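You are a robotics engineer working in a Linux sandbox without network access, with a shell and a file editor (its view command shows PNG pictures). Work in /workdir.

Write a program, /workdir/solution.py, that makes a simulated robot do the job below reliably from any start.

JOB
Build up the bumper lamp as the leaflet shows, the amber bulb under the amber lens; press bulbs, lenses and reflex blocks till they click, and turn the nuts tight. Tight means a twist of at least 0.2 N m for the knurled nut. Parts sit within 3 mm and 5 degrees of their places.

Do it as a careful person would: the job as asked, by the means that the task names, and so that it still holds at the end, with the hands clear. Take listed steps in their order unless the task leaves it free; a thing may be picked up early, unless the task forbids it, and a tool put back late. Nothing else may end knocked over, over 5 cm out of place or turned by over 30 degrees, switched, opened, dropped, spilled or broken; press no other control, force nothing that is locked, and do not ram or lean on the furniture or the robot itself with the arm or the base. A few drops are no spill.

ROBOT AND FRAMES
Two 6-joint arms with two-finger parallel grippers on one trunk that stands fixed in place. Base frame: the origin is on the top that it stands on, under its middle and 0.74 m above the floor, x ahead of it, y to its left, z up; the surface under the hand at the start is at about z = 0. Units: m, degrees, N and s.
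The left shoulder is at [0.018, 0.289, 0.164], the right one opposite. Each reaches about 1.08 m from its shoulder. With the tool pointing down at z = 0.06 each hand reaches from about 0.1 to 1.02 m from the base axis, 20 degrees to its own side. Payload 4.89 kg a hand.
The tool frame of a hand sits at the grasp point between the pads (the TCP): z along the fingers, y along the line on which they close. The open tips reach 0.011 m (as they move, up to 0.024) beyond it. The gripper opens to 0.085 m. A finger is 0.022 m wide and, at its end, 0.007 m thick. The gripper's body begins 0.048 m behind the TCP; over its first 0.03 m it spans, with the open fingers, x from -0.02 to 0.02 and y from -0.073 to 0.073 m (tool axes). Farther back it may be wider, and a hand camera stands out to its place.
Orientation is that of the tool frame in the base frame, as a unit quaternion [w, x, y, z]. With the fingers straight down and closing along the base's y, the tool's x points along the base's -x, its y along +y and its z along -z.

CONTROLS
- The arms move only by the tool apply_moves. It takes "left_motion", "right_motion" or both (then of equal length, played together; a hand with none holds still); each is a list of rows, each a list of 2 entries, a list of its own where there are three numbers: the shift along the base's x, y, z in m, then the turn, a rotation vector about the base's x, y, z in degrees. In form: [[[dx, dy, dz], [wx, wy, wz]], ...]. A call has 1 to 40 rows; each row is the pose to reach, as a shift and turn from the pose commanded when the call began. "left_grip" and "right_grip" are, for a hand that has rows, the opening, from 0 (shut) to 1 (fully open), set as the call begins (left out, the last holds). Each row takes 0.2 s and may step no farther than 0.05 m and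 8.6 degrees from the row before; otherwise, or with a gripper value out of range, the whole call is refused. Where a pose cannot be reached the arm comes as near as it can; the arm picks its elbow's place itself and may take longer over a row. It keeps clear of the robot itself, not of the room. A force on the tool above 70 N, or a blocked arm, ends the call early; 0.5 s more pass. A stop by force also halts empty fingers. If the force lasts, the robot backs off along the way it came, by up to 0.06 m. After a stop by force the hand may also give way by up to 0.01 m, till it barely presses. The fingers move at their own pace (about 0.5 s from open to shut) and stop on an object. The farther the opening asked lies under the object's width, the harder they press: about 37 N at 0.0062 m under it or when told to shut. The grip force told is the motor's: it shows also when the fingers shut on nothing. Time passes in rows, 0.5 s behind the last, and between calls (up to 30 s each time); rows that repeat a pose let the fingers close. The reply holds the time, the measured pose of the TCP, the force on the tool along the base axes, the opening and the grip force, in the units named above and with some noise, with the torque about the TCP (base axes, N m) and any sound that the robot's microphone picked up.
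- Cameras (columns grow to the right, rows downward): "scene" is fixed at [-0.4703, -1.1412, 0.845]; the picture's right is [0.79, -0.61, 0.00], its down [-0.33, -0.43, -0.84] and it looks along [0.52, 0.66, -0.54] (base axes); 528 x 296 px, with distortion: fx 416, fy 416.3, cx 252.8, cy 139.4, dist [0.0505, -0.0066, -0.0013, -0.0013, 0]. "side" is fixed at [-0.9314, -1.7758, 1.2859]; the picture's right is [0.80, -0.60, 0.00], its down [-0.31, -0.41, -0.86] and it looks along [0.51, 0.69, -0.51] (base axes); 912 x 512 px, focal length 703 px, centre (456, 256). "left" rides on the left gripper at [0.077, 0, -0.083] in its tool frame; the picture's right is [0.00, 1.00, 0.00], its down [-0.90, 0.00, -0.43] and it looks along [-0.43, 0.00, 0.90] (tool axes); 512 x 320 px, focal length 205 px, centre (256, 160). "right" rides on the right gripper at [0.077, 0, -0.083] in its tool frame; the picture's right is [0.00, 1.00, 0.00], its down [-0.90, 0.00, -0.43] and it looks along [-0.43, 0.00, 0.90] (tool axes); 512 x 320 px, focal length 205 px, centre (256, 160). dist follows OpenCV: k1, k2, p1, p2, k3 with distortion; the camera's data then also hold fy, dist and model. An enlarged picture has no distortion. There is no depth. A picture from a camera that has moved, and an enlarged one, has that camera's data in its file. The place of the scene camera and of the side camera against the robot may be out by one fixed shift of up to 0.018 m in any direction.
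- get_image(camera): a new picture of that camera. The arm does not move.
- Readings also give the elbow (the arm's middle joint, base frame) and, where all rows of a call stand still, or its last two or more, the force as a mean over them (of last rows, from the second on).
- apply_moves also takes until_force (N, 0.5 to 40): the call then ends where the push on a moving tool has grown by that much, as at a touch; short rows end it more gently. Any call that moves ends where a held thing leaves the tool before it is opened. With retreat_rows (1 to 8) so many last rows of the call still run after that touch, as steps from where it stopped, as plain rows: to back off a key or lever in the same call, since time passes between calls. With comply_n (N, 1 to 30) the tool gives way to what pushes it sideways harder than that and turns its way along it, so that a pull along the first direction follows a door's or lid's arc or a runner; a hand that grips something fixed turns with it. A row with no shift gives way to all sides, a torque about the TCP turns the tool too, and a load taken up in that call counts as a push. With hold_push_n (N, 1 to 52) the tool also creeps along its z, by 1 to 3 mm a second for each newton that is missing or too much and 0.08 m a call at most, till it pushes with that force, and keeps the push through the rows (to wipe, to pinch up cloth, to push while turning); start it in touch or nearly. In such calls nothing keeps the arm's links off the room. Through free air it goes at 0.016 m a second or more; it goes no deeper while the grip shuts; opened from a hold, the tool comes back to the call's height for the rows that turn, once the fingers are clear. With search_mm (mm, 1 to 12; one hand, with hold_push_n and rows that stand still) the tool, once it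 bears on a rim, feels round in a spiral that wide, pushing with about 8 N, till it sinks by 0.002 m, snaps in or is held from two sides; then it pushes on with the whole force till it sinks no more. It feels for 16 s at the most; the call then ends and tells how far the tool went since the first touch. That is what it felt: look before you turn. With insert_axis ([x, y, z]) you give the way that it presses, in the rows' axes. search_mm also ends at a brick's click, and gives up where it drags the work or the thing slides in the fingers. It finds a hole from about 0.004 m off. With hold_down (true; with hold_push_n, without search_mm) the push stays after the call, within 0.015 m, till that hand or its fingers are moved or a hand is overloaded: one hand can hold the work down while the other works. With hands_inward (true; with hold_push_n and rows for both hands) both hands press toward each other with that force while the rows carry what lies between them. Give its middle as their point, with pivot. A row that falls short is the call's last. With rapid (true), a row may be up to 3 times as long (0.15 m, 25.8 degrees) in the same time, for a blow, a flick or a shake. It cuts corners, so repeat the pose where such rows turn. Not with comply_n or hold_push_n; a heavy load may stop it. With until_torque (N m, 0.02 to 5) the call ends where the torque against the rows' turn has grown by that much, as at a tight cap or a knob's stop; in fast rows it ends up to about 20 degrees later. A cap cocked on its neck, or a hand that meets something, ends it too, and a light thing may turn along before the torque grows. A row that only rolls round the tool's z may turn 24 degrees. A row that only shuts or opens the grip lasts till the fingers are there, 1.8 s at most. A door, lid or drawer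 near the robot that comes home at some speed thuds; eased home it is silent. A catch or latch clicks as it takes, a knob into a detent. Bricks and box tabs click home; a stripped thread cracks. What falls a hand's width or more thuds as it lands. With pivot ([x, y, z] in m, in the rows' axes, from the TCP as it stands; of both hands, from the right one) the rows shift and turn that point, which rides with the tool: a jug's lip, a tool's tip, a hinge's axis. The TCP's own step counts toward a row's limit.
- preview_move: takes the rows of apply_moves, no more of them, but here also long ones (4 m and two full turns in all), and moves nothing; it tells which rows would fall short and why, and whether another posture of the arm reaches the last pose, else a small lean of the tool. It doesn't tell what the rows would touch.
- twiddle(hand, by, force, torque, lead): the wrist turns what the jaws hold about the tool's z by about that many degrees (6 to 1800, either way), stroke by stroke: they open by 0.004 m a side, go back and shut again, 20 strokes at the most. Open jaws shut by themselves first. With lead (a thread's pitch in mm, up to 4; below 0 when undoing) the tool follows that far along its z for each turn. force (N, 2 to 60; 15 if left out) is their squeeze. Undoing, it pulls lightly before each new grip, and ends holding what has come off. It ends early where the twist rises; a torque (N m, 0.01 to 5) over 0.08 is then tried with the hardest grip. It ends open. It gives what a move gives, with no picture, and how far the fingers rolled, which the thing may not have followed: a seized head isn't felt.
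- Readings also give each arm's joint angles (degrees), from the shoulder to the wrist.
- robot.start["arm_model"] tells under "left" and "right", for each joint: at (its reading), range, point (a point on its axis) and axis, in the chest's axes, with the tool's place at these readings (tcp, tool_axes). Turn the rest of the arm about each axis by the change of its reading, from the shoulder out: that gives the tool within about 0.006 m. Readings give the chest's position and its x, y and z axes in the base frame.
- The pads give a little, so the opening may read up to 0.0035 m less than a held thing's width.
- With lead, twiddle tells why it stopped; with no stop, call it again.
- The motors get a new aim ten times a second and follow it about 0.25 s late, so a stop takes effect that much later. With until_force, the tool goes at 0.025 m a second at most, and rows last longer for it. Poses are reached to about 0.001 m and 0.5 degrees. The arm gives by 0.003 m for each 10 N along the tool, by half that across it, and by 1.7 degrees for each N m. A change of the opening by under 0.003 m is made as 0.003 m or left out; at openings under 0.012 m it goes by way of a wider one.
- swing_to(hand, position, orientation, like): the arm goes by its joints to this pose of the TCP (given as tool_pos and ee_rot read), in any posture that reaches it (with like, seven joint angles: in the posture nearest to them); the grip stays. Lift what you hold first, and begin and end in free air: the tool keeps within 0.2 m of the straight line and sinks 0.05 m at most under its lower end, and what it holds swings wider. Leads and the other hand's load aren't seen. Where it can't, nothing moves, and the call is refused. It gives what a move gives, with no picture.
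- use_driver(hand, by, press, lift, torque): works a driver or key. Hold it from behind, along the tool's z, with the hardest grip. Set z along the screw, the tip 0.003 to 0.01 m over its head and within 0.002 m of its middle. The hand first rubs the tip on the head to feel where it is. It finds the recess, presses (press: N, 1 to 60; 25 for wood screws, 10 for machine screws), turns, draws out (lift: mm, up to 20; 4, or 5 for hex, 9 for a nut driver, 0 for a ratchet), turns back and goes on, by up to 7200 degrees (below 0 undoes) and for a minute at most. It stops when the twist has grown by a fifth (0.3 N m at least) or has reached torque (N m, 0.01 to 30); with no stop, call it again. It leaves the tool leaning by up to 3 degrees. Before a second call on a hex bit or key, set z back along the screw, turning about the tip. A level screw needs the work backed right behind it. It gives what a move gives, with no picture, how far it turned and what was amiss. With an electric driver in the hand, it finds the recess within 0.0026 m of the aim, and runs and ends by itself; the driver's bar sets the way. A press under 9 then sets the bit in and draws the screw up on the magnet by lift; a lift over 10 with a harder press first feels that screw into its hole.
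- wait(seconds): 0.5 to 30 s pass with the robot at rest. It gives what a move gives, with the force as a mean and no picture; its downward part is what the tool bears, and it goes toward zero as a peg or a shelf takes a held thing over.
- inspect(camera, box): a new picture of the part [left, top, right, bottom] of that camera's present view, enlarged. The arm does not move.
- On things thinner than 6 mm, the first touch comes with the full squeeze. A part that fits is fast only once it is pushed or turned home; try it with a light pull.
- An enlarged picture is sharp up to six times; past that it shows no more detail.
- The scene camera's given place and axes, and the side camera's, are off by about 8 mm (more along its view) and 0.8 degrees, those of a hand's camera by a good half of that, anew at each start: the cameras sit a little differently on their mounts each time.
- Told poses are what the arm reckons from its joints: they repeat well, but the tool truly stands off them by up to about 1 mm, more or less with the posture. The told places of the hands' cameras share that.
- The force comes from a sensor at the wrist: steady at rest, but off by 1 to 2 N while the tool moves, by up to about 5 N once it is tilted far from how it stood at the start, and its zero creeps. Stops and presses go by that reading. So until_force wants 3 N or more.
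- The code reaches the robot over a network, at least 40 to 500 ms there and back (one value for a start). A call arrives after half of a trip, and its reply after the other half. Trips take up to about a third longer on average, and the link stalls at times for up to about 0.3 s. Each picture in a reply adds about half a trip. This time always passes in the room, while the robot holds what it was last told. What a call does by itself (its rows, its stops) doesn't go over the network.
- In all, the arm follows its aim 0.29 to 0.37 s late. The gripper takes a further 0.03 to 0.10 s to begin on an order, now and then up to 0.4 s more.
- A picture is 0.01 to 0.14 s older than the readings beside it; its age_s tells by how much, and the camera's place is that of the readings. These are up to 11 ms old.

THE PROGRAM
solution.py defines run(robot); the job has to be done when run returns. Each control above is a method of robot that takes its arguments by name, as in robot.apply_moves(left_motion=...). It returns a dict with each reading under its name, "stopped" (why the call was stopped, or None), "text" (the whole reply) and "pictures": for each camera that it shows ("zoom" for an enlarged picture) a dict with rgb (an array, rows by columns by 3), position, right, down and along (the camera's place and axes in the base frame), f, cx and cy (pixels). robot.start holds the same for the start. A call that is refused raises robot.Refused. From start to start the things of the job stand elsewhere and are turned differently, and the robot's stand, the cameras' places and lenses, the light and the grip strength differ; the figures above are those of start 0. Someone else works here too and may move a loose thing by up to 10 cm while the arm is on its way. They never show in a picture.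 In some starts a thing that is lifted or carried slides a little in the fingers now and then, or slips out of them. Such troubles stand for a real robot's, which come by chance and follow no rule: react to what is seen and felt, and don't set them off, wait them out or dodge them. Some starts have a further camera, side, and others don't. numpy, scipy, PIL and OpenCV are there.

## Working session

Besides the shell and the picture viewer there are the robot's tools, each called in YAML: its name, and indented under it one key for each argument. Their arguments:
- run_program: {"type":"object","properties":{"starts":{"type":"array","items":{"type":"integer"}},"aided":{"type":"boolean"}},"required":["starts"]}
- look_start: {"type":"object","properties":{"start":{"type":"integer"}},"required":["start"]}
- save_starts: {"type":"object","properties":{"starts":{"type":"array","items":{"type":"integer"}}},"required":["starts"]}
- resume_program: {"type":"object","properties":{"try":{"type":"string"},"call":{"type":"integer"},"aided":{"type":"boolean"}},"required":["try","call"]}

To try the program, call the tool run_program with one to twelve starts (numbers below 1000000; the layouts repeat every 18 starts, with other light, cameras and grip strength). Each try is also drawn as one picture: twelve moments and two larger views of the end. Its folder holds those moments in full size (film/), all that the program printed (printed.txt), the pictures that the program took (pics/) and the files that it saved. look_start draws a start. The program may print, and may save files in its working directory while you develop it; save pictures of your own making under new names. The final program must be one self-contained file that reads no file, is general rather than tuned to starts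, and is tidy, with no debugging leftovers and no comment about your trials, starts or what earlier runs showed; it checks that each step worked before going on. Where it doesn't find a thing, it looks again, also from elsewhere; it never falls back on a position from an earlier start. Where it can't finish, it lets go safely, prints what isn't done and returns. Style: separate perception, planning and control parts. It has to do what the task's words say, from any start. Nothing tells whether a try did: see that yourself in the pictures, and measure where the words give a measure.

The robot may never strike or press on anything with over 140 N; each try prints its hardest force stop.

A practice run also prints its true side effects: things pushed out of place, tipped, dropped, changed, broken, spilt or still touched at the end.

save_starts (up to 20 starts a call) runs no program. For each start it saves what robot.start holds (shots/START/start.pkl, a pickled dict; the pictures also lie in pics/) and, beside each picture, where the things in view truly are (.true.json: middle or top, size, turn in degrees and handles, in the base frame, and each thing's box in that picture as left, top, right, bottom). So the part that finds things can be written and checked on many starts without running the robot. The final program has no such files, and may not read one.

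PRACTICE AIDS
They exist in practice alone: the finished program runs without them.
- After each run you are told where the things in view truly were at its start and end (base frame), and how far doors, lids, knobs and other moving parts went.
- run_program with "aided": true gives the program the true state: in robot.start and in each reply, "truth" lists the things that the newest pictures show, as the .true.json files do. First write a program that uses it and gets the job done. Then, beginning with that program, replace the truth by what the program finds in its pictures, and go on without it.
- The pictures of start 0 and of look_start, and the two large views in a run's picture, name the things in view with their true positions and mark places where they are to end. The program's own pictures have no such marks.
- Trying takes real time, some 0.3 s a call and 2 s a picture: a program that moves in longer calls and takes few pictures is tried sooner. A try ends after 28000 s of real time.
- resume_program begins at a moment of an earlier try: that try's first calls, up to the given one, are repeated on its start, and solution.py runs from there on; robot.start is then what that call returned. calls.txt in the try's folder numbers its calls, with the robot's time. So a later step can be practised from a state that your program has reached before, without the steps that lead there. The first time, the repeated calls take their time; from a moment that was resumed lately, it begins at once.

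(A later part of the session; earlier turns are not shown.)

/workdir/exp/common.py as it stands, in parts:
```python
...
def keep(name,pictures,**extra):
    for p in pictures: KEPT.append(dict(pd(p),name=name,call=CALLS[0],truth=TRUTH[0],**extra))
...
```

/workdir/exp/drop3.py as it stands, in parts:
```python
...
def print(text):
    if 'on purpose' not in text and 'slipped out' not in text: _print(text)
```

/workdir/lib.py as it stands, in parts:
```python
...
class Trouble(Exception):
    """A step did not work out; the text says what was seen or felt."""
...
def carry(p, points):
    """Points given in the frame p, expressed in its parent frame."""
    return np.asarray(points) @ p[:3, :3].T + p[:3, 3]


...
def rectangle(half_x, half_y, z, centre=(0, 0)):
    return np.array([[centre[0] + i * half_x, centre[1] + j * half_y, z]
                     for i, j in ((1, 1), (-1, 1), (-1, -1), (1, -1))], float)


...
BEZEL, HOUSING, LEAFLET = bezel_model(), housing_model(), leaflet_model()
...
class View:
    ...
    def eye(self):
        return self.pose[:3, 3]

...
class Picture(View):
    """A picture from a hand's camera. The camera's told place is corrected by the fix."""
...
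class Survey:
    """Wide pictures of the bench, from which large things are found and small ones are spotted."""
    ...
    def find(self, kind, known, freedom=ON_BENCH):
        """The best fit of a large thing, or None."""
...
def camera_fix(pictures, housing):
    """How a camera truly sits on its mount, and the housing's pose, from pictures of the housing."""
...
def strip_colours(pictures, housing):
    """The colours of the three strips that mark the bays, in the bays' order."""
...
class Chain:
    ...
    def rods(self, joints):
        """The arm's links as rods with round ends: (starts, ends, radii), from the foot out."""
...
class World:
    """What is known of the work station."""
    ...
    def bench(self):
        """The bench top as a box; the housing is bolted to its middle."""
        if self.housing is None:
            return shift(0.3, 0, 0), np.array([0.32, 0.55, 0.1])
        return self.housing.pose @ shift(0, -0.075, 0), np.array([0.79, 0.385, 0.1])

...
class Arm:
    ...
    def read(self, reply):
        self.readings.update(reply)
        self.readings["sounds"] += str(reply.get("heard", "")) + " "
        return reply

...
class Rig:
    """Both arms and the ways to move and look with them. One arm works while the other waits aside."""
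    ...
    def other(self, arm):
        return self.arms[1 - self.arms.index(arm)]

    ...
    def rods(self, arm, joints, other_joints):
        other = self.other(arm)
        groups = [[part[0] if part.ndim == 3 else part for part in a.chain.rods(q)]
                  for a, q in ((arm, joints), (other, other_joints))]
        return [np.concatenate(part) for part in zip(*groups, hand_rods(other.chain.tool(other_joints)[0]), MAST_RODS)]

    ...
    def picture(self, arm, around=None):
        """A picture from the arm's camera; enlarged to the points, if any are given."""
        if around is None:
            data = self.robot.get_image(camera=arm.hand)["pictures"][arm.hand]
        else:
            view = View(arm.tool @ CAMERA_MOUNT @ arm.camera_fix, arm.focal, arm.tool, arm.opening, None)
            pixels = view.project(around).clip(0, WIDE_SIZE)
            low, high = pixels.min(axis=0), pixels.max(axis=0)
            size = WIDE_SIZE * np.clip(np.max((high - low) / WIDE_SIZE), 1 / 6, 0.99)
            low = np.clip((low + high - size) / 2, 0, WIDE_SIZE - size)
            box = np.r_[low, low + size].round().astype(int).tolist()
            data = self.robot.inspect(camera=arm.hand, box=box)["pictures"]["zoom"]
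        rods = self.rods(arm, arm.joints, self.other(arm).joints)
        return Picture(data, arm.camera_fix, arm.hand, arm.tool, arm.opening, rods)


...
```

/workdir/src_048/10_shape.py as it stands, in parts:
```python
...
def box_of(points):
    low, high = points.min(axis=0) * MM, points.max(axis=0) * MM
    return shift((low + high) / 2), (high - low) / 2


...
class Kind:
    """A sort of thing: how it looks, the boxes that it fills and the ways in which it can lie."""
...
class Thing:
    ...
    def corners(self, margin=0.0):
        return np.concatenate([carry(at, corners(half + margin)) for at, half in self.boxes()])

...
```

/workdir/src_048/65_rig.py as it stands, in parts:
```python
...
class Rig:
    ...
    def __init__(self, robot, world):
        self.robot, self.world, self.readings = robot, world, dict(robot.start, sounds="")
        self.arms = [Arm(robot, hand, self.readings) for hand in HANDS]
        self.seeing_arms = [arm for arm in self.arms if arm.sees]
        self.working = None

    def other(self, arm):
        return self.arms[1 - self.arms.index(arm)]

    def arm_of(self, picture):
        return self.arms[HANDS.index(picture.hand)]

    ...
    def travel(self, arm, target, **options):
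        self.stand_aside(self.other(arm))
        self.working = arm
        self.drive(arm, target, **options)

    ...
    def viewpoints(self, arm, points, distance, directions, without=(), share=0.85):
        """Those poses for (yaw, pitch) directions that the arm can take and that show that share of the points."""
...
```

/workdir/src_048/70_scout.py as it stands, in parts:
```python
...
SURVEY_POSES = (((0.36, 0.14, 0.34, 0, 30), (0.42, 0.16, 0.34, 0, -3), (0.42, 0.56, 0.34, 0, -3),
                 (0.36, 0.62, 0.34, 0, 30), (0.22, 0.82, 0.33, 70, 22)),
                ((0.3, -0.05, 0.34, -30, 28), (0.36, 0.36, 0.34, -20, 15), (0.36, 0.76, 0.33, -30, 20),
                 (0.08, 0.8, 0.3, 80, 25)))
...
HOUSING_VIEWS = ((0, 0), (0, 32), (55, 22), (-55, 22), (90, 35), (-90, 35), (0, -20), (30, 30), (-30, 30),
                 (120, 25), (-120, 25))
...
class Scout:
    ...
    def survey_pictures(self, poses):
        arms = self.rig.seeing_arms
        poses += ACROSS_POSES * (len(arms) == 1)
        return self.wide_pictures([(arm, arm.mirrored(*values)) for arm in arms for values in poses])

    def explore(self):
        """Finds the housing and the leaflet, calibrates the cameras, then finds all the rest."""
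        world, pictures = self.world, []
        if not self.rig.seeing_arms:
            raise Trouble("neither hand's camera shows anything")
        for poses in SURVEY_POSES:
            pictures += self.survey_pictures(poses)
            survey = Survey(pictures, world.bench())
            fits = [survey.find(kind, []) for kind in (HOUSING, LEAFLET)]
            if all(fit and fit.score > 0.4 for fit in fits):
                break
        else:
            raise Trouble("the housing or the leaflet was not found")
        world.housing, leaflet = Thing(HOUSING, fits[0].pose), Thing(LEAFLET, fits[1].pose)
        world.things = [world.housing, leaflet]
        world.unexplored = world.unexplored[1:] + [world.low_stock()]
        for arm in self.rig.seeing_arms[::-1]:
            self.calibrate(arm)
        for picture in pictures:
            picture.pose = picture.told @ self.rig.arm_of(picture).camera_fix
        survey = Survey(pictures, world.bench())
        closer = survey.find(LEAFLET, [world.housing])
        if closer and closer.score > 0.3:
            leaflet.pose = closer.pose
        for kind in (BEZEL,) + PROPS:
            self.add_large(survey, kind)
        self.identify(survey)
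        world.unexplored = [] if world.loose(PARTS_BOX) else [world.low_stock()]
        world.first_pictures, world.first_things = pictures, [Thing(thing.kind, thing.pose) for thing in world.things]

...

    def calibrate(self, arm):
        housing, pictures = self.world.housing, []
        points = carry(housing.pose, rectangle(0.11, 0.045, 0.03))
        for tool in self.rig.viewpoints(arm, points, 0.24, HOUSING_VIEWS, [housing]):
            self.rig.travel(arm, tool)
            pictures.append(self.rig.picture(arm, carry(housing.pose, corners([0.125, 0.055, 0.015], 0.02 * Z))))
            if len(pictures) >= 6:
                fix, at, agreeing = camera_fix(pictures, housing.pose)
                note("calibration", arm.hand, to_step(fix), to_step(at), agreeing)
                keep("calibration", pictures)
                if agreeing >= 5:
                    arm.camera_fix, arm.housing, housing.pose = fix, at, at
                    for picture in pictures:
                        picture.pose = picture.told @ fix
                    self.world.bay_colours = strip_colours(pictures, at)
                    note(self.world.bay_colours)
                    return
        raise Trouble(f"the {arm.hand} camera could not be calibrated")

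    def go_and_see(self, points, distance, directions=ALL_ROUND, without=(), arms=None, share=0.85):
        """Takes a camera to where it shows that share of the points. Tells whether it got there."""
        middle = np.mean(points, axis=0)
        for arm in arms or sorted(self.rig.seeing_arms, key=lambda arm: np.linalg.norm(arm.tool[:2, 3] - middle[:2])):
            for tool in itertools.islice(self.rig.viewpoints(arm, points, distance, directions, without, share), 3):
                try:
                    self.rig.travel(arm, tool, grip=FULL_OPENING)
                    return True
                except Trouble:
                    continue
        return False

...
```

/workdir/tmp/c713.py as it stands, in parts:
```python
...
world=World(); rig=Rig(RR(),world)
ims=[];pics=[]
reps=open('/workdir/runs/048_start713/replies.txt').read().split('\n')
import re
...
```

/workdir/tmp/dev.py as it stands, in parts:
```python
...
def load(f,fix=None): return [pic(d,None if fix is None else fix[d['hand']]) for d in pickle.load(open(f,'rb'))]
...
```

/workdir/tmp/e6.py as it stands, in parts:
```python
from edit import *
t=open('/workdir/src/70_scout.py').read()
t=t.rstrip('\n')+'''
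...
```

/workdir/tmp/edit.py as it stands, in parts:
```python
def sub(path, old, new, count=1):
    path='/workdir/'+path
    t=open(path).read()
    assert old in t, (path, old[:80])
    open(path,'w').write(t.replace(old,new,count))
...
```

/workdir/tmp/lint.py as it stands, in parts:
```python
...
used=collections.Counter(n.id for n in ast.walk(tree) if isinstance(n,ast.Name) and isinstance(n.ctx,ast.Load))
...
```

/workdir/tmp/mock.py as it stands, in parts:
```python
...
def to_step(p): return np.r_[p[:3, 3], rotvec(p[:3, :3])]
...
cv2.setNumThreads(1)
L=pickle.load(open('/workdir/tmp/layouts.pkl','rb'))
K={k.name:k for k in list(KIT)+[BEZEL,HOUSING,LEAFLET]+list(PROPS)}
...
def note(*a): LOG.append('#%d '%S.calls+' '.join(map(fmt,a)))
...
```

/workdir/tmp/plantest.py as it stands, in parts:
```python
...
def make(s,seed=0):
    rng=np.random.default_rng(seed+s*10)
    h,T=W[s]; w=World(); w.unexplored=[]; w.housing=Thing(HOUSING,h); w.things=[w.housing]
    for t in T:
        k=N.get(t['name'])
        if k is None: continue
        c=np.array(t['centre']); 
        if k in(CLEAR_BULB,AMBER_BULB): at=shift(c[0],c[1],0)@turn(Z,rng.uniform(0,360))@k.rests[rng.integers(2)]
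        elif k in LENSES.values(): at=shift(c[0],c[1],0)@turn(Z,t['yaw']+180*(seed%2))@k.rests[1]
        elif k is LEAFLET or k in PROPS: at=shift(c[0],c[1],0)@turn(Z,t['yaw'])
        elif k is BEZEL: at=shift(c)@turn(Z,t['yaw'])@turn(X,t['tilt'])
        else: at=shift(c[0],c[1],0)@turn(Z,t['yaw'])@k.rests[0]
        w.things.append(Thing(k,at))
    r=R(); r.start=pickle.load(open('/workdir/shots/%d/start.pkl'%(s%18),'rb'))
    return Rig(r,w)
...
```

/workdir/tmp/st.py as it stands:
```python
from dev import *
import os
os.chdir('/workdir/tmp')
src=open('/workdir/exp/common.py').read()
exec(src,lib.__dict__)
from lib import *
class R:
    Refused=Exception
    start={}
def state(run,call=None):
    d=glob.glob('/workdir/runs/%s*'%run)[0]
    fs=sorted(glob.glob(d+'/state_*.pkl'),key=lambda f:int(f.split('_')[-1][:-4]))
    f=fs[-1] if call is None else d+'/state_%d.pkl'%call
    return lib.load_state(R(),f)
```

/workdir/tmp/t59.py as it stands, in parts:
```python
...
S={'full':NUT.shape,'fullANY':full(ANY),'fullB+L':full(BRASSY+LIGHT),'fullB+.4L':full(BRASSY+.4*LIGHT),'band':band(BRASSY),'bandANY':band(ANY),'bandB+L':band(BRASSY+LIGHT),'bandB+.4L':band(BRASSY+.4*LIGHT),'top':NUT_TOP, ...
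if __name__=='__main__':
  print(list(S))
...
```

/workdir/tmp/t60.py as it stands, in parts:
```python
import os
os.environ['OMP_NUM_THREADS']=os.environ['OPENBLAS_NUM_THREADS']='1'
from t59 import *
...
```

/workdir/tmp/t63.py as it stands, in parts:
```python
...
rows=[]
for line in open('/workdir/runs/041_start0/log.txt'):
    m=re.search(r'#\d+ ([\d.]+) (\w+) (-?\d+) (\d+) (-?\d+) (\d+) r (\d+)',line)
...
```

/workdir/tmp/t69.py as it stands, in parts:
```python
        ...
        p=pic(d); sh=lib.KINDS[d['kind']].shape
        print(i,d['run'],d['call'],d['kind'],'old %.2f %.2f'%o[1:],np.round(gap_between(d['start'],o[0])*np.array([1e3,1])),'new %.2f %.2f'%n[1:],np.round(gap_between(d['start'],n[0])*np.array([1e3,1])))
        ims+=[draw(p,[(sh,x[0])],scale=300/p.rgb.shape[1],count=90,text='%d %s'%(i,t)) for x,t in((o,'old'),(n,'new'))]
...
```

```bash
cd /workdir; cat src/25_edges.py src/90_job.py
```

```text
# ======================================================================================
# Perception: fitting a model's edges to pictures
# ======================================================================================

SWELL = 0.1 * MM  # by about so much do glare and shade make a thing look larger or smaller


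def edge_points(shape, at, picture, count):
    """Evenly spread points on the edges that face the camera: (points, image normals pointing in, tones)."""
    start, end, first, second, inward, tone = shape.edges.transpose(1, 0, 2)
    eye = carry(inverse(at), picture.eye)
    fronts = [np.sum((eye - start) * normal, axis=1) > 0 for normal in (first, second)]
    shown = np.nonzero((fronts[0] != fronts[1]) | (shape.creases & fronts[0]))[0]
    if len(shown) == 0:
        return np.zeros((0, 3)), np.zeros((0, 2)), np.zeros((0, 3))
    spans = picture.project(carry(at, end[shown])) - picture.project(carry(at, start[shown]))
    lengths = np.linalg.norm(spans, axis=1)
    total = np.cumsum(lengths)
    marks = (np.arange(count) + 0.5) / count * total[-1]
    index = np.searchsorted(total, marks)
    edge, t = shown[index], 1 - (total[index] - marks) / lengths[index]
    local = start[edge] + t[:, None] * (end - start)[edge]
    points = carry(at, local)
    normals = unit(spans[index]) @ [[0, 1], [-1, 0]]
    inside = picture.project(carry(at, local + 1e-4 * inward[edge])) - picture.project(points)
    normals *= np.where(np.sum(inside * normals, axis=1) < 0, -1, 1)[:, None]
    visible = ~behind_solids(local, eye, shape.solids, 0.00015)
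    return points[visible], normals[visible], tone[edge][visible]


def hue_apart(slopes, colours, brightness):
    """Colour slopes (..., 3) in which mere shading, even of a coloured face, comes out grey."""
    shading = slopes.mean(axis=-1, keepdims=True)
    return shading + (slopes * colours.mean(axis=-1, keepdims=True) - colours * shading) / (1.5 * brightness + 20)


def contrast(slopes, tones):
    """How strongly colour slopes (..., 3) speak for edges of those tones."""
    return np.where(np.any(tones != 0, axis=-1), np.sum(slopes * tones, axis=-1),
                    0.7 * np.sqrt(np.mean(slopes ** 2, axis=-1)))


def look_up(image, pixels, border=cv2.BORDER_CONSTANT):
    flat = pixels.reshape(len(pixels), -1, 2).astype(np.float32)
    found = cv2.remap(image, flat, None, cv2.INTER_LINEAR, borderMode=border)
    return found.reshape(pixels.shape[:-1] + image.shape[2:])


def edge_offsets(picture, pixels, normals, tones, reach):
    """How far along each normal the picture's edge lies (pixels), and how clear it is (0 to 1)."""
    steps = np.arange(-int(reach) - 3, int(reach) + 4)
    across = normals @ [[0, 1], [-1, 0]]
    grid = (pixels[:, None, None] + steps[:, None, None] * normals[:, None, None]
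            + np.array([-2, 0, 2])[:, None] * across[:, None, None])
    profile = look_up(picture.smooth, grid, cv2.BORDER_REPLICATE).mean(axis=2)
    brightness = profile.mean(axis=(1, 2), keepdims=True)
    slopes = hue_apart((profile[:, 2:] - profile[:, :-2]) / 2, profile[:, 1:-1], brightness)
    strength = contrast(slopes, tones[:, None])
    before, middle, after = strength[:, :-2], strength[:, 1:-1], strength[:, 2:]
    peaks = np.where((middle >= before) & (middle > after), np.clip(middle, 0, None), 0)
    best = np.argmax(peaks ** 0.7 * np.exp(-(steps[2:-2] / (reach + 1)) ** 2), axis=1)
    rows = np.arange(len(pixels))
    b, m, a = before[rows, best], middle[rows, best], after[rows, best]
    fine = np.clip(0.5 * (a - b) / np.maximum(2 * m - a - b, 1e-6), -0.5, 0.5)
    peak = peaks[rows, best]
    return steps[2:-2][best] + fine, peak ** 2 / (peak ** 2 + 2.0 ** 2)


@dataclass
class Fit:
    """A fitted pose, the share of its edges in view that the pictures bear out, the share in view, and its spread."""
    pose: np.ndarray
    score: float = 0.0
    seen: float = 0.0
    spread: np.ndarray = field(default_factory=lambda: np.eye(6))

    @property
    def merit(self):
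        return self.score * np.sqrt(self.seen)


def fit_edges(shape, start, pictures, freedom, reach=3 * MM, others=(), frame=np.eye(3), looseness=0.4 * MM):
    """Moves a model from its start until its edges lie on the pictures' edges.

    freedom tells how far the pose may be off: three shifts and three turns along the frame's axes.
    Where there are several pictures, each may be off on its own by about the looseness.
    """
    axes = np.kron(np.eye(2), frame)
    size, count = 7 + 2 * len(pictures), 240
    prior = np.eye(size) / (looseness if len(pictures) > 1 else 1e-6) ** 2
    prior[:6, :6], prior[-1, -1] = axes @ np.diag(1 / np.square(freedom)) @ axes.T, 1 / SWELL ** 2
    at, slips, shrink, fit = start, np.zeros((len(pictures), 2)), 0.0, Fit(start)
    for span in np.r_[np.geomspace(reach, 0.5 * MM, 7), 0.4 * MM, 0.4 * MM]:
        rows, misses, weights, scales, in_view = [], [], [], [], 0.0
        for k, picture in enumerate(pictures):
            points, normals, tones = edge_points(shape, at, picture, count)
            seen = picture.shows(points, others)
            if not seen.any():
                continue
            points, normals, tones, in_view = points[seen], normals[seen], tones[seen], in_view + seen.mean()
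            scale, pixels = picture.scale(points)[:, None], picture.project(points)
            typical = float(np.median(scale))
            offsets, clear = edge_offsets(picture, pixels + (slips[k] + shrink * normals) * typical, normals, tones,
                                          max(2.0, span * typical))
            lean = -np.sum(normals * (pixels - picture.centre), axis=1) / picture.f
            pull = np.c_[normals, lean] @ picture.pose[:3, :3].T * scale
            row = np.zeros((len(points), size))
            row[:, :6] = np.c_[pull, np.radians(np.cross(points - at[:3, 3], pull))]
            row[:, 6 + 2 * k:8 + 2 * k], row[:, -1] = normals * typical, typical
            rows.append(row), misses.append(offsets), weights.append(clear)
            scales.append(np.full(len(points), typical))
        if sum(map(len, rows)) < 12:
            return Fit(start)
        rows, misses, weights, scales = map(np.concatenate, (rows, misses, weights, scales))
        moved, change = np.r_[step_between(start, at), slips.ravel(), shrink], np.zeros(size)
        for narrowing in (1, 0.6, 0.4, 0.4):
            width = np.maximum(0.7, narrowing * span * scales)
            trust = weights / (1 + ((misses - rows @ change) / width) ** 2) ** 2 / (4 * width ** 2)
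            normal = rows.T @ (rows * trust[:, None]) + prior
            change = np.linalg.solve(normal, rows.T @ (trust * misses) - prior @ moved)
        at, slips, shrink = nudge(at, change[:6]), slips + change[6:-1].reshape(-1, 2), shrink + change[-1]
        close = np.abs(misses - rows @ change) < np.maximum(1.0, 0.3 * MM * scales)
        fit = Fit(at, float(np.mean(weights * close)), in_view / len(pictures), np.linalg.inv(normal)[:6, :6])
    return fit


def scan_edges(shape, poses, shifts, pictures, masks, best=1, count=90):
    """Tries every pose at every shift and returns those with the best colour slopes under their edges.

    The shifts begin with the nearest ones. They are either the same for all poses or given for each.
    """
    shifts = np.broadcast_to(shifts, (len(poses),) + shifts.shape[-2:])
    stride = np.median(np.linalg.norm(shifts[:, 1] - shifts[:, 0], axis=1))
    scores, counts = np.zeros((2,) + shifts.shape[:2])
    for picture, mask in zip(pictures, masks):
        scale = picture.f / np.linalg.norm(poses[0][:3, 3] - picture.eye)
        blur = max(0.8, 0.6 * stride * scale)
        image = cv2.GaussianBlur(picture.smooth, (0, 0), blur)
        brightness = image.mean(axis=2, keepdims=True)
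        slopes = [hue_apart(slope, image, brightness) for slope in np.gradient(image, axis=(1, 0))]
        slopes, mask = np.concatenate(slopes, axis=2) * blur, mask.astype(np.float32)
        for k, at in enumerate(poses):
            points, normals, tones = edge_points(shape, at, picture, count)
            if len(points) == 0:
                continue
            pixels = picture.project(points[:, None] + shifts[k])
            found, weights = look_up(slopes, pixels), look_up(mask, pixels)
            across = found[..., :3] * normals[:, None, :1] + found[..., 3:] * normals[:, None, 1:]
            strength = contrast(across, tones[:, None])
            scores[k] += np.sum(weights * strength / (np.abs(strength) + 6), axis=0)
            counts[k] += weights.sum(axis=0)
    scores /= counts + 0.3 * count * np.sqrt(len(pictures))
    return [shift(shifts[k, np.argmax(scores[k])]) @ poses[k] for k in np.argsort(-scores.max(axis=1))[:best]]


# ======================================================================================
# The job
# ======================================================================================

def seats_in_order(bay_colours):
    """The leaflet's steps: reflectors, bulbs, lenses, reflex blocks, bezel, nuts."""
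    bays = list(zip(BAYS, bay_colours))
    return ([Seat(REFLECTOR, x) for x in BAYS]
            + [Seat(AMBER_BULB if colour == "amber" else CLEAR_BULB, x) for x, colour in bays]
            + [Seat(LENSES[colour], x) for x, colour in bays]
            + [Seat(BLOCK, x) for x in END_BAYS] + [Seat(BEZEL, 0)] + [Seat(NUT, x) for x in STUDS])


class Job:
    def __init__(self, rig):
        self.rig, self.world, self.scout = rig, rig.world, Scout(rig)
        self.worker = Worker(rig, self.scout)

    def begin(self):
        for arm in self.rig.arms:
            arm.rise(max(0.0, 0.35 - arm.tool[2, 3]))
        self.scout.explore()

    def fill(self, seat):
        """Fits a part into the seat, mending what goes wrong on the way."""
        trouble = None
        for arm in self.rig.arms:
            arm.barred.clear()
        for _ in range(12):
            if sum(len(arm.bumps) for arm in self.rig.arms) > 2:
                raise Trouble("the arms keep meeting things that were not seen")
            try:
                if self.worker.held:
                    self.worker.check_hold()
                if isinstance(trouble, Lost):
                    self.scout.find_again(trouble.thing, seat)
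                if not self.world.loose(seat.kind):
                    self.scout.search_bench(seat.kind)
                    self.scout.search_changes(seat.kind, seat.place(self.world.housing.pose))
                if not self.world.loose(seat.kind):
                    break
                return self.worker.fasten(self.worker.bring(seat, isinstance(trouble, Stuck)), seat)
            except Trouble as latest:
                print(f"While fitting the {seat.kind.name}: {latest}.")
                note("TROUBLE", latest)
                trouble = latest
        found = self.world.loose(seat.kind)
        raise Trouble(f"the {seat.kind.name} could not be {'fitted' if found else 'found'}")

    def finish(self):
        """Empties the hands and takes them away from the work."""
        steps = [self.worker.put_away] if self.worker.held else []
        arms = sorted(self.rig.arms, key=lambda arm: arm is not self.rig.working)
        for step in steps + [functools.partial(self.rig.stand_aside, arm) for arm in arms]:
            try:
                step()
            except Trouble as trouble:
                print(f"While clearing the hands: {trouble}.")


def run(robot):
    job, seats = Job(Rig(robot, World())), None
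    try:
        job.begin()
        seats = seats_in_order(job.world.bay_colours)
        while seats:
            job.fill(seats[0])
            seats.pop(0)
            job.worker.press_loosened()
        job.scout.look_over()
        print("The lamp is built up.")
    except Exception as trouble:  # whatever it is, the hands are still to be emptied and cleared
        left = "everything" if seats is None else ", ".join(seat.kind.name for seat in seats)
        print(f"Stopped: {trouble}. Not fitted: {left or 'nothing'}.")
    job.finish()
```

```bash
cd /workdir; grep -n "HOUSING" src/10_shape.py; grep -n "^class Kind" -A22 src/10_shape.py; sed -n '/^def housing_shape/,/^def /p' src/10_shape.py; grep -n "yaws" src/*.py; sed -n '/^REFLECTOR = /,/^KIT/p' src/10_shape.py
```

```text
231:BEZEL, HOUSING, LEAFLET = bezel_model(), housing_model(), leaflet_model()
77:class Kind:
78-    """A sort of thing: how it looks, the boxes that it fills and the ways in which it can lie."""
79-    name: str
80-    colour: str
81-    shape: Shape
82-    boxes: list
83-    rests: list = field(default_factory=lambda: [np.eye(4)])
84-    yaws: range = range(0, 180, 10)
85-    pattern: float = 0.0  # the pitch of the pattern by which its top is told from its bottom
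86-
87-    @property
88-    def half(self):
89-        return np.max([np.abs(carry(at, corners(half))).max(axis=0) for at, half in self.boxes], axis=0)
90-
91-
92-@dataclass(eq=False)
93-class Thing:
94-    kind: Kind
95-    pose: np.ndarray
96-    fitted: bool = False
97-    top_known: bool = False
98-    likeness: float = 1.0  # how well the pictures in which it was found bear out its model
99-
src/10_shape.py:84:    yaws: range = range(0, 180, 10)
src/10_shape.py:212:    return Kind("housing", "dark", shape, [box_of(piece) for piece in pieces], yaws=range(0, 360, 3))
src/10_shape.py:227:    return Kind(name, colour, shape, [box_of(piece) for piece in pieces], yaws=range(0, 180, 5))
src/30_find.py:47:        for yaw in kind.yaws:
src/30_find.py:282:                 for rest in kind.rests for yaw in kind.yaws]
```

```bash
cd /workdir; sed -n 190,230p src/10_shape.py; grep -n "seeing_arms\|\.sees\b" src/*.py
```

```text
    other = np.any(np.abs(shape.edges[:, 3, 1:2]) < 0.999, axis=1) | (np.abs(shape.edges[:, 0, 1]) > 0.025)
    shape.edges, shape.creases = shape.edges[other], shape.creases[other]
    return shape.lines(window[::2], window[1::2], Z)


BAYS, END_BAYS, STUDS = (-64, 0, 64), (-109, 109), (-150, 150)
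FLOOR, RIM, SOCKET_TOP, STUD_TOP, STRIP_PLACE = 24, 30.2, 37.5, 55, (37.5, 11.1)
THREAD_PITCH, THREAD_TURNS = 1.0, 6


def housing_model():
    shape = Shape().body(block_of(168, 28.9, 11.1, RIM), DARK).loop(rectangle(121.7, 23.05, RIM), Z)
    shape.loop(rectangle(189.7, 50.45, 11.1, (0, 6.5)), Z).solid(block_of(189.7, 50.45, 0, 11, (0, 6.5)))
    pieces = [block_of(190, 51, 0, 11, (0, 6.5)), block_of(168, 29, 0, RIM), block_of(187, 19, 0, 25)]
    for x in BAYS:
        shape.loop(rectangle(11.1, 6.7, SOCKET_TOP, (x, 0)), Z, LIGHT)
        shape.loop(rectangle(8.3, 3.3, SOCKET_TOP - 0.2, (x, 0)), Z, DARK)
        shape.loop(rectangle(26.1, 4.6, STRIP_PLACE[1], (x, STRIP_PLACE[0])), Z, X)
        pieces.append(block_of(11.5, 7, FLOOR, SOCKET_TOP + 0.5, (x, 0)))
    for x in STUDS:
        shape.body(np.r_[ring(2.9, RIM, 12), ring(2.9, STUD_TOP, 12)] + x * X, LIGHT)
        pieces.append(block_of(3, 3, RIM, STUD_TOP, (x, 0)))
    return Kind("housing", "dark", shape, [box_of(piece) for piece in pieces], yaws=range(0, 360, 3))


def leaflet_model():
    face = np.array([[210, -96.5, 0], [210, 57, 265], [-210, 57, 265], [-210, -96.5, 0]])
    slope = np.degrees(np.arctan2(153.5, 265))
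    shape = Shape().loop(face, turn(X, -slope)[:3, :3] @ -Y, WARM).solid(np.r_[face, rectangle(210, 96.5, 0)])
    slab = shift(face.mean(axis=0) * MM) @ turn(X, -slope) @ shift(0.03 * Y), np.array([213, 33, 153]) * MM
    return Kind("leaflet", "white", shape, [slab, box_of(block_of(213, 25, 0, 268, (0, 75)))])


def prop_model(name, colour, tone, pieces):
    shape = Shape()
    for piece in pieces:
        shape.body(piece, tone)
    return Kind(name, colour, shape, [box_of(piece) for piece in pieces], yaws=range(0, 180, 5))


REFLECTOR, BLOCK, NUT = reflector_model(), reflex_block_model(), nut_model()
src/55_grasp.py:183:        return np.array([[0.0 if arm.sees else np.inf] for arm in self.rig.arms])
src/60_control.py:22:        self.sees = not is_blank(robot.start["pictures"][hand]["rgb"])  # a blind arm only fetches for the other
src/65_rig.py:16:        self.seeing_arms = [arm for arm in self.arms if arm.sees]
src/70_scout.py:45:        arms = self.rig.seeing_arms
src/70_scout.py:52:        if not self.rig.seeing_arms:
src/70_scout.py:65:        for arm in self.rig.seeing_arms[::-1]:
src/70_scout.py:107:        for arm in arms or sorted(self.rig.seeing_arms, key=lambda arm: np.linalg.norm(arm.tool[:2, 3] - middle[:2])):
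src/70_scout.py:140:        return (arm.sees and angle_between(view.eye - spot, Z) < 42 and arm.opening > FULL_OPENING - 0.005
src/80_work.py:67:        if arm.sees:
src/80_work.py:127:        if not arm.sees:
```

```bash
cd /workdir; cat src/80_work.py
```

```text
# ======================================================================================
# Control: taking, carrying and fastening parts
# ======================================================================================

FIRM_SQUEEZE = 0.0065
NUT_TORQUE = 0.32


class Worker:
    """Takes parts, carries them and makes them fast."""

    def __init__(self, rig, scout):
        self.rig, self.world, self.scout, self.planner = rig, rig.world, scout, Planner(rig)
        self.held = None  # the arm, the thing and the grasp
        self.clicks_before = 0

    def bring(self, seat, by_bench=False):
        """Brings a part of the seat's kind into the seat, by way of the bench where it has to be taken anew."""
        for nut in self.world.loose(NUT) if seat.kind is NUT and not self.held else []:
            if np.linalg.norm(nut.at - seat.place(self.world.housing.pose)) < 0.01:
                return self.reach_round(nut)
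        for _ in range(40):
            thing, leg = self.choose(seat, by_bench)
            note("leg", thing.kind.name, leg and (leg.arm.hand, leg.final, leg.cost, leg.grasp.play, leg.grasp.tool, leg.place))
            try:
                if leg is None and self.held:
                    self.put_away()
                elif leg is None:
                    raise Lost(thing, "lies where no grasp was found for it")
                elif not self.held:
                    self.take(thing, leg)
                else:
                    self.deliver(leg, seat)
                    if leg.final:
                        return thing
            except NoWay:
                note("no way")
                leg.arm.bar(withdrawn((leg.place if self.held else thing.pose) @ leg.grasp.tool, 0.003))
                continue
            if by_bench and not self.held and thing.kind is BEZEL:
                raise Lost(thing, "has to be measured from end to end")
            by_bench = by_bench and bool(self.held)
        raise Trouble(f"the {seat.kind.name} did not get to its seat")

    def choose(self, seat, by_bench):
        """The part that is easiest to bring, and the carry to begin with."""
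        if self.held:
            arm, thing, grasp = self.held
            return thing, self.planner.best_leg(thing, seat, (arm, grasp), by_bench or thing.in_doubt)
        options = []
        for thing in sorted(self.world.loose(seat.kind), key=lambda t: np.linalg.norm(t.at - self.world.housing.at)):
            if thing.in_doubt:
                self.scout.find_top(thing)
            leg = self.planner.best_leg(thing, seat, by_bench=thing.in_doubt)
            if (leg and leg.final) or box_distance(thing.at, self.world.over_housing()) < 0:
                return thing, leg
            options.append((thing, leg))
        return min(options, key=lambda option: option[1].cost if option[1] else np.inf)

    def take(self, thing, leg):
        """Looks at the part from just above it and grips it, unless it lies otherwise than planned for."""
        arm, planned = leg.arm, thing.pose @ leg.grasp.tool
        from_side = self.scout.side_pictures(thing, arm) if leg.final and thing.kind in BULBS else []
        self.rig.travel(arm, withdrawn(planned, HOVER), grip=leg.grasp.opening, onward=[planned])
        if arm.sees:
            self.scout.refit(thing, self.rig.picture(arm, thing.corners(0.01)), from_side)
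        grasps = tight_grasps(thing) if leg.grasp.play == TIGHT_PLAY else grasps_for(thing)
        grasp = min(grasps, key=lambda g: np.dot(gap_between(thing.pose @ g.tool, planned), [1, 0.001]))
        target = thing.pose @ grasp.tool
        far, angle = gap_between(target, planned)
        if far > 0.7 * grasp.play or angle > 6:
            return
        arm.go(arm.aim_for(withdrawn(target, 0.035)))
        touched = arm.feel(target, 6, 0.005)
        note("down", touched, step_between(target, arm.tool))
        if touched and arm.tool[2, 3] > target[2, 3] + 0.003:
            arm.bar(arm.tool)
            arm.go(withdrawn(arm.aim, HOVER))
            raise Lost(thing, "could not be reached: the fingers met something")
        arm.set_grip(max(0.0, grasp.width - FIRM_SQUEEZE))
        note("shut", arm.opening, grasp.width)
        if not arm.grips(grasp.width):
            arm.set_grip(grasp.opening)
            arm.go(withdrawn(arm.aim, HOVER))
            raise Lost(thing, "was not gripped as planned")
        self.held = arm, thing, dataclasses.replace(grasp, cost=0.0)
        arm.rise(HOVER)

    def reach_round(self, nut):
        """Puts the open fingers round a nut that already sits on its stud."""
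        arm, tool = self.reach_top(nut)
        arm.set_grip(2 * (NUT.half[0] + FINGER_PLAY))
        arm.feel(raised(tool, -0.011), 6, 0.005)
        return nut

    def check_hold(self):
        """Keeps track of the held part, and tells if it is no longer between the pads."""
        arm, thing, grasp = self.held
        thing.pose = arm.tool @ inverse(grasp.tool)
        if not arm.grips(grasp.width):
            self.held = None
            arm.set_grip(grasp.opening)
            arm.back_off(HOVER)
            raise Lost(thing, "slipped out of the fingers")

    def deliver(self, leg, seat):
        """Carries the held part to the leg's place and leaves it there."""
        arm, thing, grasp = self.held
        place, height = leg.place, HOVER
        if leg.final:
            place = self.rig.as_seen_by(arm, place)
            height = seat.place(arm.housing)[2] + FITTINGS[thing.kind].hover * MM - place[2, 3]
        above = raised(place @ grasp.tool, height + SAG * leg.final)
        self.rig.travel(arm, above, load=load_balls(thing.kind, grasp), without=[thing])
        if leg.final:
            self.insert(place, height)
        else:
            self.look_in_hand()
            self.set_down(place)

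    def look_in_hand(self):
        """Measures how the part sits between the pads. Tells whether it looks at all as it should."""
        self.check_hold()
        arm, thing, grasp = self.held
        if not arm.sees:
            return False
        picture = self.rig.picture(arm, thing.corners(0.01))
        fit = held_fit(thing.kind, thing.pose, picture)
        keep("held", [picture], kind=thing.kind.name, at=fit.pose, start=thing.pose, housing=arm.housing)
        note("in hand", fit.score, fit.seen, inverse(arm.tool) @ fit.pose @ grasp.tool)
        if fit.score > 0.5:
            thing.pose, grasp.tool = fit.pose, inverse(fit.pose) @ arm.tool
        return fit.score > 0.28

    def set_down(self, place):
        """Lowers the held part till it touches the bench, or till the hand itself all but does."""
        arm, thing, grasp = self.held
        above = raised(place @ grasp.tool, HOVER)
        depth = min(HOVER + 0.004, self.rig.room_below(arm, above, thing))
        if depth < HOVER - LAST_GAP:
            raise NoWay(f"the hand has no room at the bench as it now holds the {thing.kind.name}")
        arm.go(arm.aim_for(raised(above, -0.01)))
        if not arm.feel(raised(above, 0.012 - depth), 4, 0.005):
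            arm.feel(raised(above, -depth), 4, 0.002)
        note("set down", step_between(place @ grasp.tool, arm.tool), depth - HOVER)
        self.check_hold()
        if above[2, 3] - arm.tool[2, 3] < min(depth, HOVER) - 0.006:
            self.world.unclear.append(place[:3, 3])
            arm.rise(HOVER)
            raise Trouble("something lies where the part was to be set down")
        self.let_go(place, grasp.opening)

    def let_go(self, place, opening):
        arm, thing, _ = self.held
        self.held, thing.pose = None, place
        arm.set_grip(opening)
        arm.rise(HOVER)

    def put_away(self):
        """Leaves the held part on a free spot of the bench, or else on what is right under it."""
        arm, thing, grasp = self.held
        try:
            self.deliver(self.planner.leg_to_bench(arm, thing, grasp), None)
        except NoWay:
            self.check_hold()
            arm.feel(raised(arm.tool, -self.rig.room_below(arm, arm.tool, thing)), 4, 0.003)
            self.let_go(arm.tool @ inverse(grasp.tool), grasp.opening)

    def insert(self, place, hover):
        """Lowers the held part into its seat; where it catches, looks again and then feels for the way in."""
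        arm, thing, grasp = self.held
        self.clicks_before = self.rig.clicks()
        for attempt in range(4):
            if not self.look_in_hand():
                break
            if not (grasp.can_seat(thing.kind) and self.planner.fits_there(arm, thing, place, grasp)):
                raise NoWay(f"the hand cannot seat the {thing.kind.name} as it now holds it")
            target = place @ grasp.tool
            is_in = self.lower(target, hover, feeling=attempt > 0)
            self.check_hold()
            if is_in:
                if thing.kind is not NUT:
                    self.let_go(thing.pose, min(grasp.opening, grasp.width + 0.008))
                return
            arm.back_off(target[2, 3] + hover - arm.tool[2, 3])
        thing.top_known = False
        raise Stuck(f"the {thing.kind.name} would not go into its seat")

    def lower(self, target, hover, feeling):
        """One try at bringing the tool straight down to its target with the held part. Tells whether it got there."""
        arm, fitting = self.held[0], FITTINGS[self.held[1].kind]
        entry = hover - (fitting.hover - fitting.entry) * MM

        def short():
            return (arm.tool[2, 3] - target[2, 3]) / MM

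        arm.go(arm.aim_for(raised(target, hover)))
        if hover - entry > 0.02 and arm.feel(raised(target, entry), fitting.push, 0.005):
            note("caught", step_between(target, arm.tool))
            return False
        arm.go(arm.aim_for(raised(target, entry)))
        for force in (fitting.push, 1.7 * fitting.push):
            arm.feel(raised(target, -0.002), force, 0.001)
            note("pushed", step_between(target, arm.tool), arm.force)
            if short() < 0.7 * fitting.slack:
                return True
        if feeling and short() > fitting.slack:
            arm.play([arm.aim] * 2, hold_push_n=fitting.push + 2, search_mm=3, insert_axis=[0, 0, -1])
            note("searched", step_between(target, arm.tool))
        return short() < fitting.slack

    def fasten(self, thing, seat):
        """Makes a part that was brought to its seat fast there, and makes sure of it."""
        thing.pose = min(seat.poses(self.world.housing.pose), key=lambda home: gap_between(home, thing.pose)[1])
        if thing.kind is NUT:
            self.screw_down(thing)
        elif not FITTINGS[thing.kind].clicks:
            self.scout.check_seat(thing)
        elif not self.press(thing, self.clicks_before + 1):
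            raise Lost(thing, "did not click")
        thing.fitted = True

    def screw_down(self, thing):
        """Turns the nut between the fingers down its stud till it is tight. If it binds early, it is begun anew."""
        arm, self.held = self.rig.working, None
        start, turns = arm.tool[:3, 3], 0.0
        for _ in range(20):
            reply = arm.twiddle(by=900, force=15, torque=NUT_TORQUE, lead=THREAD_PITCH)
            note("twiddle", reply["stopped"], reply["fingers rolled"], arm.tool)
            turns += abs(reply["fingers rolled"]) / 360
            if "torque asked for" in str(reply["stopped"]):
                if turns > THREAD_TURNS - 2:
                    return arm.rise(HOVER)
                arm.twiddle(by=-360 * turns - 90, force=30, lead=-THREAD_PITCH)
                turns = 0.0
            if turns > 2 * THREAD_TURNS or "hold nothing" in str(reply["stopped"]):
                break
            arm.go(arm.aim_for(pose(arm.tool[:3, :3], start - min(turns, THREAD_TURNS) * THREAD_PITCH * MM * Z)))
        arm.rise(HOVER)
        raise Lost(thing, "did not run down its stud till tight")

    def press(self, thing, clicks):
        """Presses on a part's top with the shut fingertips, harder and harder, till there are that many clicks."""
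        arm, tool = self.reach_top(thing)
        self.scout.check_seat(thing)
        arm.go(arm.aim_for(raised(tool, 0.014)))
        arm.feel(raised(tool, -0.004), 4, 0.0015)
        note("touch", step_between(tool, arm.tool))
        if -0.003 < arm.tool[2, 3] - tool[2, 3] < 0.0045:
            for force in (25, 40):
                if self.rig.clicks() < clicks:
                    arm.feel(raised(tool, -0.02), force, 0.001)
                    note("press", force, step_between(tool, arm.tool), self.rig.clicks() - clicks)
            if self.rig.clicks() < clicks:
                arm.play([arm.aim] * 15, hold_push_n=52)
                note("press", 52, step_between(tool, arm.tool), self.rig.clicks() - clicks)
        arm.back_off(HOVER)
        return self.rig.clicks() >= clicks

    def reach_top(self, thing):
        """Takes shut fingers to above a part in its seat. Returns the arm and the pose at which they touch it."""
        for arm, tool in self.planner.top_touches(thing):
            tool = self.rig.as_seen_by(arm, tool)
            try:
                self.rig.travel(arm, raised(tool, 0.04), grip=0.0)
                return arm, tool
            except NoWay:
                continue
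        raise NoWay(f"the {thing.kind.name} cannot be reached from above")

    def press_loosened(self):
        """If a part has been heard to pop out, presses the fitted ones again until it is back in."""
        pressed = [thing for thing in self.world.things if thing.fitted and FITTINGS[thing.kind].clicks]
        for thing in sorted(pressed, key=lambda thing: np.linalg.norm(thing.at - self.rig.working.tool[:3, 3])):
            if self.rig.clicks() < len(pressed) and self.planner.top_touches(thing):
                self.press(thing, len(pressed))
        if self.rig.clicks() < len(pressed):
            raise Trouble("a part has popped out and could not be pressed in again")
```

```bash
cd /workdir; cat > tmp/e1.py <<'E'
from edit import *
sub('src/10_shape.py','''    return Kind("housing", "dark", shape, [box_of(piece) for piece in pieces], yaws=range(0, 360, 3))''',
'''    facing_the_robot = range(30, 151, 3)  # it is bolted down with its strips toward the front of the bench
    return Kind("housing", "dark", shape, [box_of(piece) for piece in pieces], yaws=facing_the_robot)''')
sub('src/65_rig.py','''        self.seeing_arms = [arm for arm in self.arms if arm.sees]
        self.working = None
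''','''        self.working = None

    @property
    def seeing_arms(self):
        return [arm for arm in self.arms if arm.sees]
''')
sub('src/70_scout.py','''        arms = self.rig.seeing_arms
        poses +=''','''        arms = self.rig.seeing_arms
        if not arms:
            raise Trouble("neither hand's camera is of use")
        poses +=''')
sub('src/70_scout.py','''        if not self.rig.seeing_arms:
            raise Trouble("neither hand's camera shows anything")
''','')
sub('src/70_scout.py','''            self.calibrate(arm)
        for picture in pictures:''','''            arm.sees = self.calibrate(arm)
        if not all(self.rig.arm_of(picture).sees for picture in pictures):
            pictures = self.survey_pictures(SURVEY_POSES[0])
        for picture in pictures:''')
s=open('/workdir/src/70_scout.py').read()
a=s.index('    def calibrate(self'); b=s.index('    def go_and_see')
s=s[:a]+'''    def calibrate(self, arm):
        """Finds how the arm's camera sits on its mount by looking at the housing. Tells whether it could."""
        housing, pictures = self.world.housing, []
        points = carry(housing.pose, rectangle(0.11, 0.045, 0.03))
        for distance in (0.24, 0.3):
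            for tool in self.rig.viewpoints(arm, points, distance, HOUSING_VIEWS, [housing]):
                try:
                    self.rig.travel(arm, tool)
                except Trouble:
                    continue
                pictures.append(self.rig.picture(arm, carry(housing.pose, corners([0.125, 0.055, 0.015], 0.02 * Z))))
                if len(pictures) < 6:
                    continue
                fix, at, agreeing = camera_fix(pictures, housing.pose)
                note("calibration", arm.hand, to_step(fix), to_step(at), agreeing)
                keep("calibration", pictures)
                if agreeing >= 5:
                    arm.camera_fix, arm.housing, housing.pose = fix, at, at
                    for picture in pictures:
                        picture.pose = picture.told @ fix
                    self.world.bay_colours = strip_colours(pictures, at)
                    note(self.world.bay_colours)
                    return True
        print(f"The {arm.hand} camera could not be calibrated and is not used.")
        return False

'''+s[b:]
open('/workdir/src/70_scout.py','w').write(s)
E
cd tmp; python3 e1.py; cd ..; python3 build.py lib; python3 tmp/lint.py | grep -v "undefined .* top"; cd tmp; python3 c713.py | head -30 | cut -c1-100
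```

```text
2649 lines
0.45907695238269813 [ 204.48 -100.81   -0.23   -0.07   -0.     89.95]
0.7858685050071053 [ 541.29 -139.65   -1.47    0.19   -0.01  -95.95]
{'name': 'leaflet', 'centre': [0.541, -0.14, 0.133], 'size': [0.42, 0.193, 0.265], 'yaw': -96.0, 'ti
{'name': 'leaflet', 'centre': [0.541, -0.14, 0.133], 'size': [0.42, 0.193, 0.265], 'yaw': -96.0, 'ti
{'name': 'leaflet', 'centre': [0.541, -0.14, 0.133], 'size': [0.42, 0.193, 0.265], 'yaw': -96.0, 'ti
{'name': 'leaflet', 'centre': [0.541, -0.14, 0.133], 'size': [0.42, 0.193, 0.265], 'yaw': -96.0, 'ti
left (0, 0) [28.3] [92.96] 1.0 205.4
left (0, 32) [28.3] [54.87] 1.0 205.4
left (55, 22) [28.3] [73.92] 1.0 205.4
left (-55, 22) [28.3] [78.03] 1.0 205.4
left (90, 35) [28.3] [70.09] 1.0 205.4
left (-90, 35) [28.3] [90.11] 1.0 205.4
left (0, -20) [28.3] [103.32] 1.0 205.4
left (30, 30) [28.3] [63.97] 1.0 205.4
left (-30, 30) [28.3] [70.2] 1.0 205.4
left (120, 25) [-1000.] [-1000.] nan 205.4
left (-120, 25) [28.3] [85.68] 1.0 205.4
right (0, 0) [28.3] [88.5] 1.0 205.4
right (0, 32) [28.3] [64.37] 1.0 205.4
right (55, 22) [28.3] [79.65] 1.0 205.4
right (-55, 22) [28.3] [73.44] 1.0 205.4
right (90, 35) [28.3] [85.03] 1.0 205.4
right (-90, 35) [28.3] [66.7] 1.0 205.4
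right (0, -20) [28.3] [94.17] 1.0 205.4
right (30, 30) [28.3] [74.26] 1.0 205.4
right (-30, 30) [28.3] [63.82] 1.0 205.4
right (120, 25) [28.3] [86.83] 1.0 205.4
right (-120, 25) [28.3] [76.33] 1.0 205.4

left (0, 0) [ 0.25 -0.1   0.17] [88. 88. 28. 88. 88. 88. 88. 88. 88. 88. 88. 88. 88. 88.]
```

```bash
cd /workdir/tmp; cat > surv.py <<'E'
import os; os.environ['OMP_NUM_THREADS']=os.environ['OPENBLAS_NUM_THREADS']='1'
from st import *
import json,re
from PIL import Image
cv2.setNumThreads(1)
L=pickle.load(open('/workdir/tmp/layouts.pkl','rb'))
def survey_of(d):
    s=int(d.split('start')[-1])
    start=pickle.load(open('/workdir/shots/%d/start.pkl'%(s%18),'rb'))
    class RR: Refused=Exception
    RR.start=start
    world=World(); rig=Rig(RR(),world)
    reps=open(d+'/replies.txt').read().split('\n')
    fs=sorted(f for f in glob.glob(d+'/pics/*_left.png')+glob.glob(d+'/pics/*_right.png') if '/000_' not in f)
    fs.sort(key=lambda f:int(os.path.basename(f).split('_')[0]))
    pics=[]
    for l in reps:
        if 'inspect' in l[:16]: break
        if l.startswith('   '):
            for part in l.split(' | '):
                a,_,b=part.strip().partition(': ')
                try: rig.readings[a]=eval(b)
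                except: pass
        elif 'get_image' in l:
            f=fs.pop(0); arm=rig.arms['right' in f]
            j=json.load(open(f[:-3]+'json')); j['rgb']=np.array(Image.open(f).convert('RGB'))
            j.setdefault('f',json.load(open(d+'/pics/000_%s.json'%arm.hand)).get('f',205)); j.setdefault('cx',256); j.setdefault('cy',160)
            pics.append(Picture(j,np.eye(4),arm.hand,arm.tool,arm.opening,rig.rods(arm,arm.joints,rig.other(arm).joints)))
    return pics,world,s
if __name__=='__main__':
    seen={}
    for d in sorted(glob.glob('/workdir/runs/*_start*')):
        if os.path.exists(d+'/replies.txt') and open(d+'/replies.txt').read(3)=='#1 ' and int(os.path.basename(d)[:3])>=20: seen[d.split('start')[-1]]=d
    for d in list(seen.values())[int(sys.argv[1])::2]:
        try:
            pics,world,s=survey_of(d)
            sv=Survey(pics,world.bench()); f=[sv.find(k,[]) for k in (HOUSING,LEAFLET)]
            cal=re.findall(r'calibration (\w+) .* (\d+)\n',open(d+'/log.txt').read())
            print(os.path.basename(d),len(pics),'%.2f %.2f'%(f[0].score,f[1].score),(to_step(f[0].pose)*U)[[0,1,5]].round(),int(np.mean([p.rgb.mean() for p in pics[:5]])),int(np.mean([p.rgb.mean() for p in pics[-5:]])),' '.join(c[0][0]+c[1] for c in cal),flush=True)
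        except Exception as e: print(d,'ERR',repr(e)[:80])
E
(python3 surv.py 0 > s0.txt &  python3 surv.py 1 > s1.txt; wait); cat s0.txt s1.txt | sort -k3 | awk 'NR<=16'; echo; cat s0.txt s1.txt | wc -l;  cat s0.txt s1.txt | sort -k4 | head -5; echo; cat s0.txt s1.txt | grep -v "r6 l6$" | head -30
```

```text
047_start708 10 0.46 0.76 [262. 138.  90.] 119 107 r6 l6
048_start713 10 0.46 0.79 [ 204. -101.   90.] 83 114 
020_start2 10 0.49 0.88 [244. 249.  90.] 131 115 r6 l6
048_start723 10 0.50 0.44 [247. 251.  90.] 109 111 r6 l6
038_start612 10 0.51 0.86 [ 244. -147.   90.] 120 110 r6 l6
033_start400 10 0.52 0.71 [259. 151.  90.] 138 117 r6 l6
033_start403 10 0.52 0.81 [252. -49.  89.] 103 158 r6 l6
038_start609 10 0.54 0.77 [ 242. -253.   90.] 105 104 r6 l6
023_start32 10 0.54 0.79 [243. -50.  90.] 105 122 r6 l6
028_start133 10 0.55 0.69 [260. -50.  90.] 106 123 r6 l6
029_start51 10 0.57 0.45 [ 245. -251.   90.] 104 108 r6 l6
037_start605 10 0.57 0.77 [ 201. -100.   90.] 105 88 r6 l6
025_start18 10 0.57 0.78 [ 260. -146.   90.] 116 117 r6 l6
038_start608 10 0.57 0.84 [250. -46.  90.] 102 130 r6 l6
034_start409 10 0.58 0.63 [248. -95.  90.] 109 121 r6 l3 l4 l5
048_start712 10 0.58 0.79 [ 250. -149.   90.] 113 112 r6 l6

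107
048_start723 10 0.50 0.44 [247. 251.  90.] 109 111 r6 l6
029_start51 10 0.57 0.45 [ 245. -251.   90.] 104 108 r6 l6
029_start200 10 0.68 0.54 [251. 250.  90.] 122 117 r6 l6
034_start409 10 0.58 0.63 [248. -95.  90.] 109 121 r6 l3 l4 l5
033_start405 10 0.67 0.64 [ 247. -249.   91.] 114 116 r6 l6

/workdir/runs/041_start0 ERR AttributeError("'NoneType' object has no attribute 'score'")
034_start409 10 0.58 0.63 [248. -95.  90.] 109 121 r6 l3 l4 l5
034_start417 10 0.59 0.79 [251. 252.  90.] 136 96 r6 l5
048_start713 10 0.46 0.79 [ 204. -101.   90.] 83 114 
034_start222 8 0.71 0.94 [253. 152.  90.] 123 114 r6
039_start620 10 0.68 0.69 [ 200. -101.   90.] 101 122 r6 l5
048_start722 10 0.66 0.78 [250. 251.  90.] 127 110 r6 l5/workdir/lib.py:802: RuntimeWarning: invalid value encountered in divide
  scores /= counts + 0.3 * count * np.sqrt(len(pictures))
```

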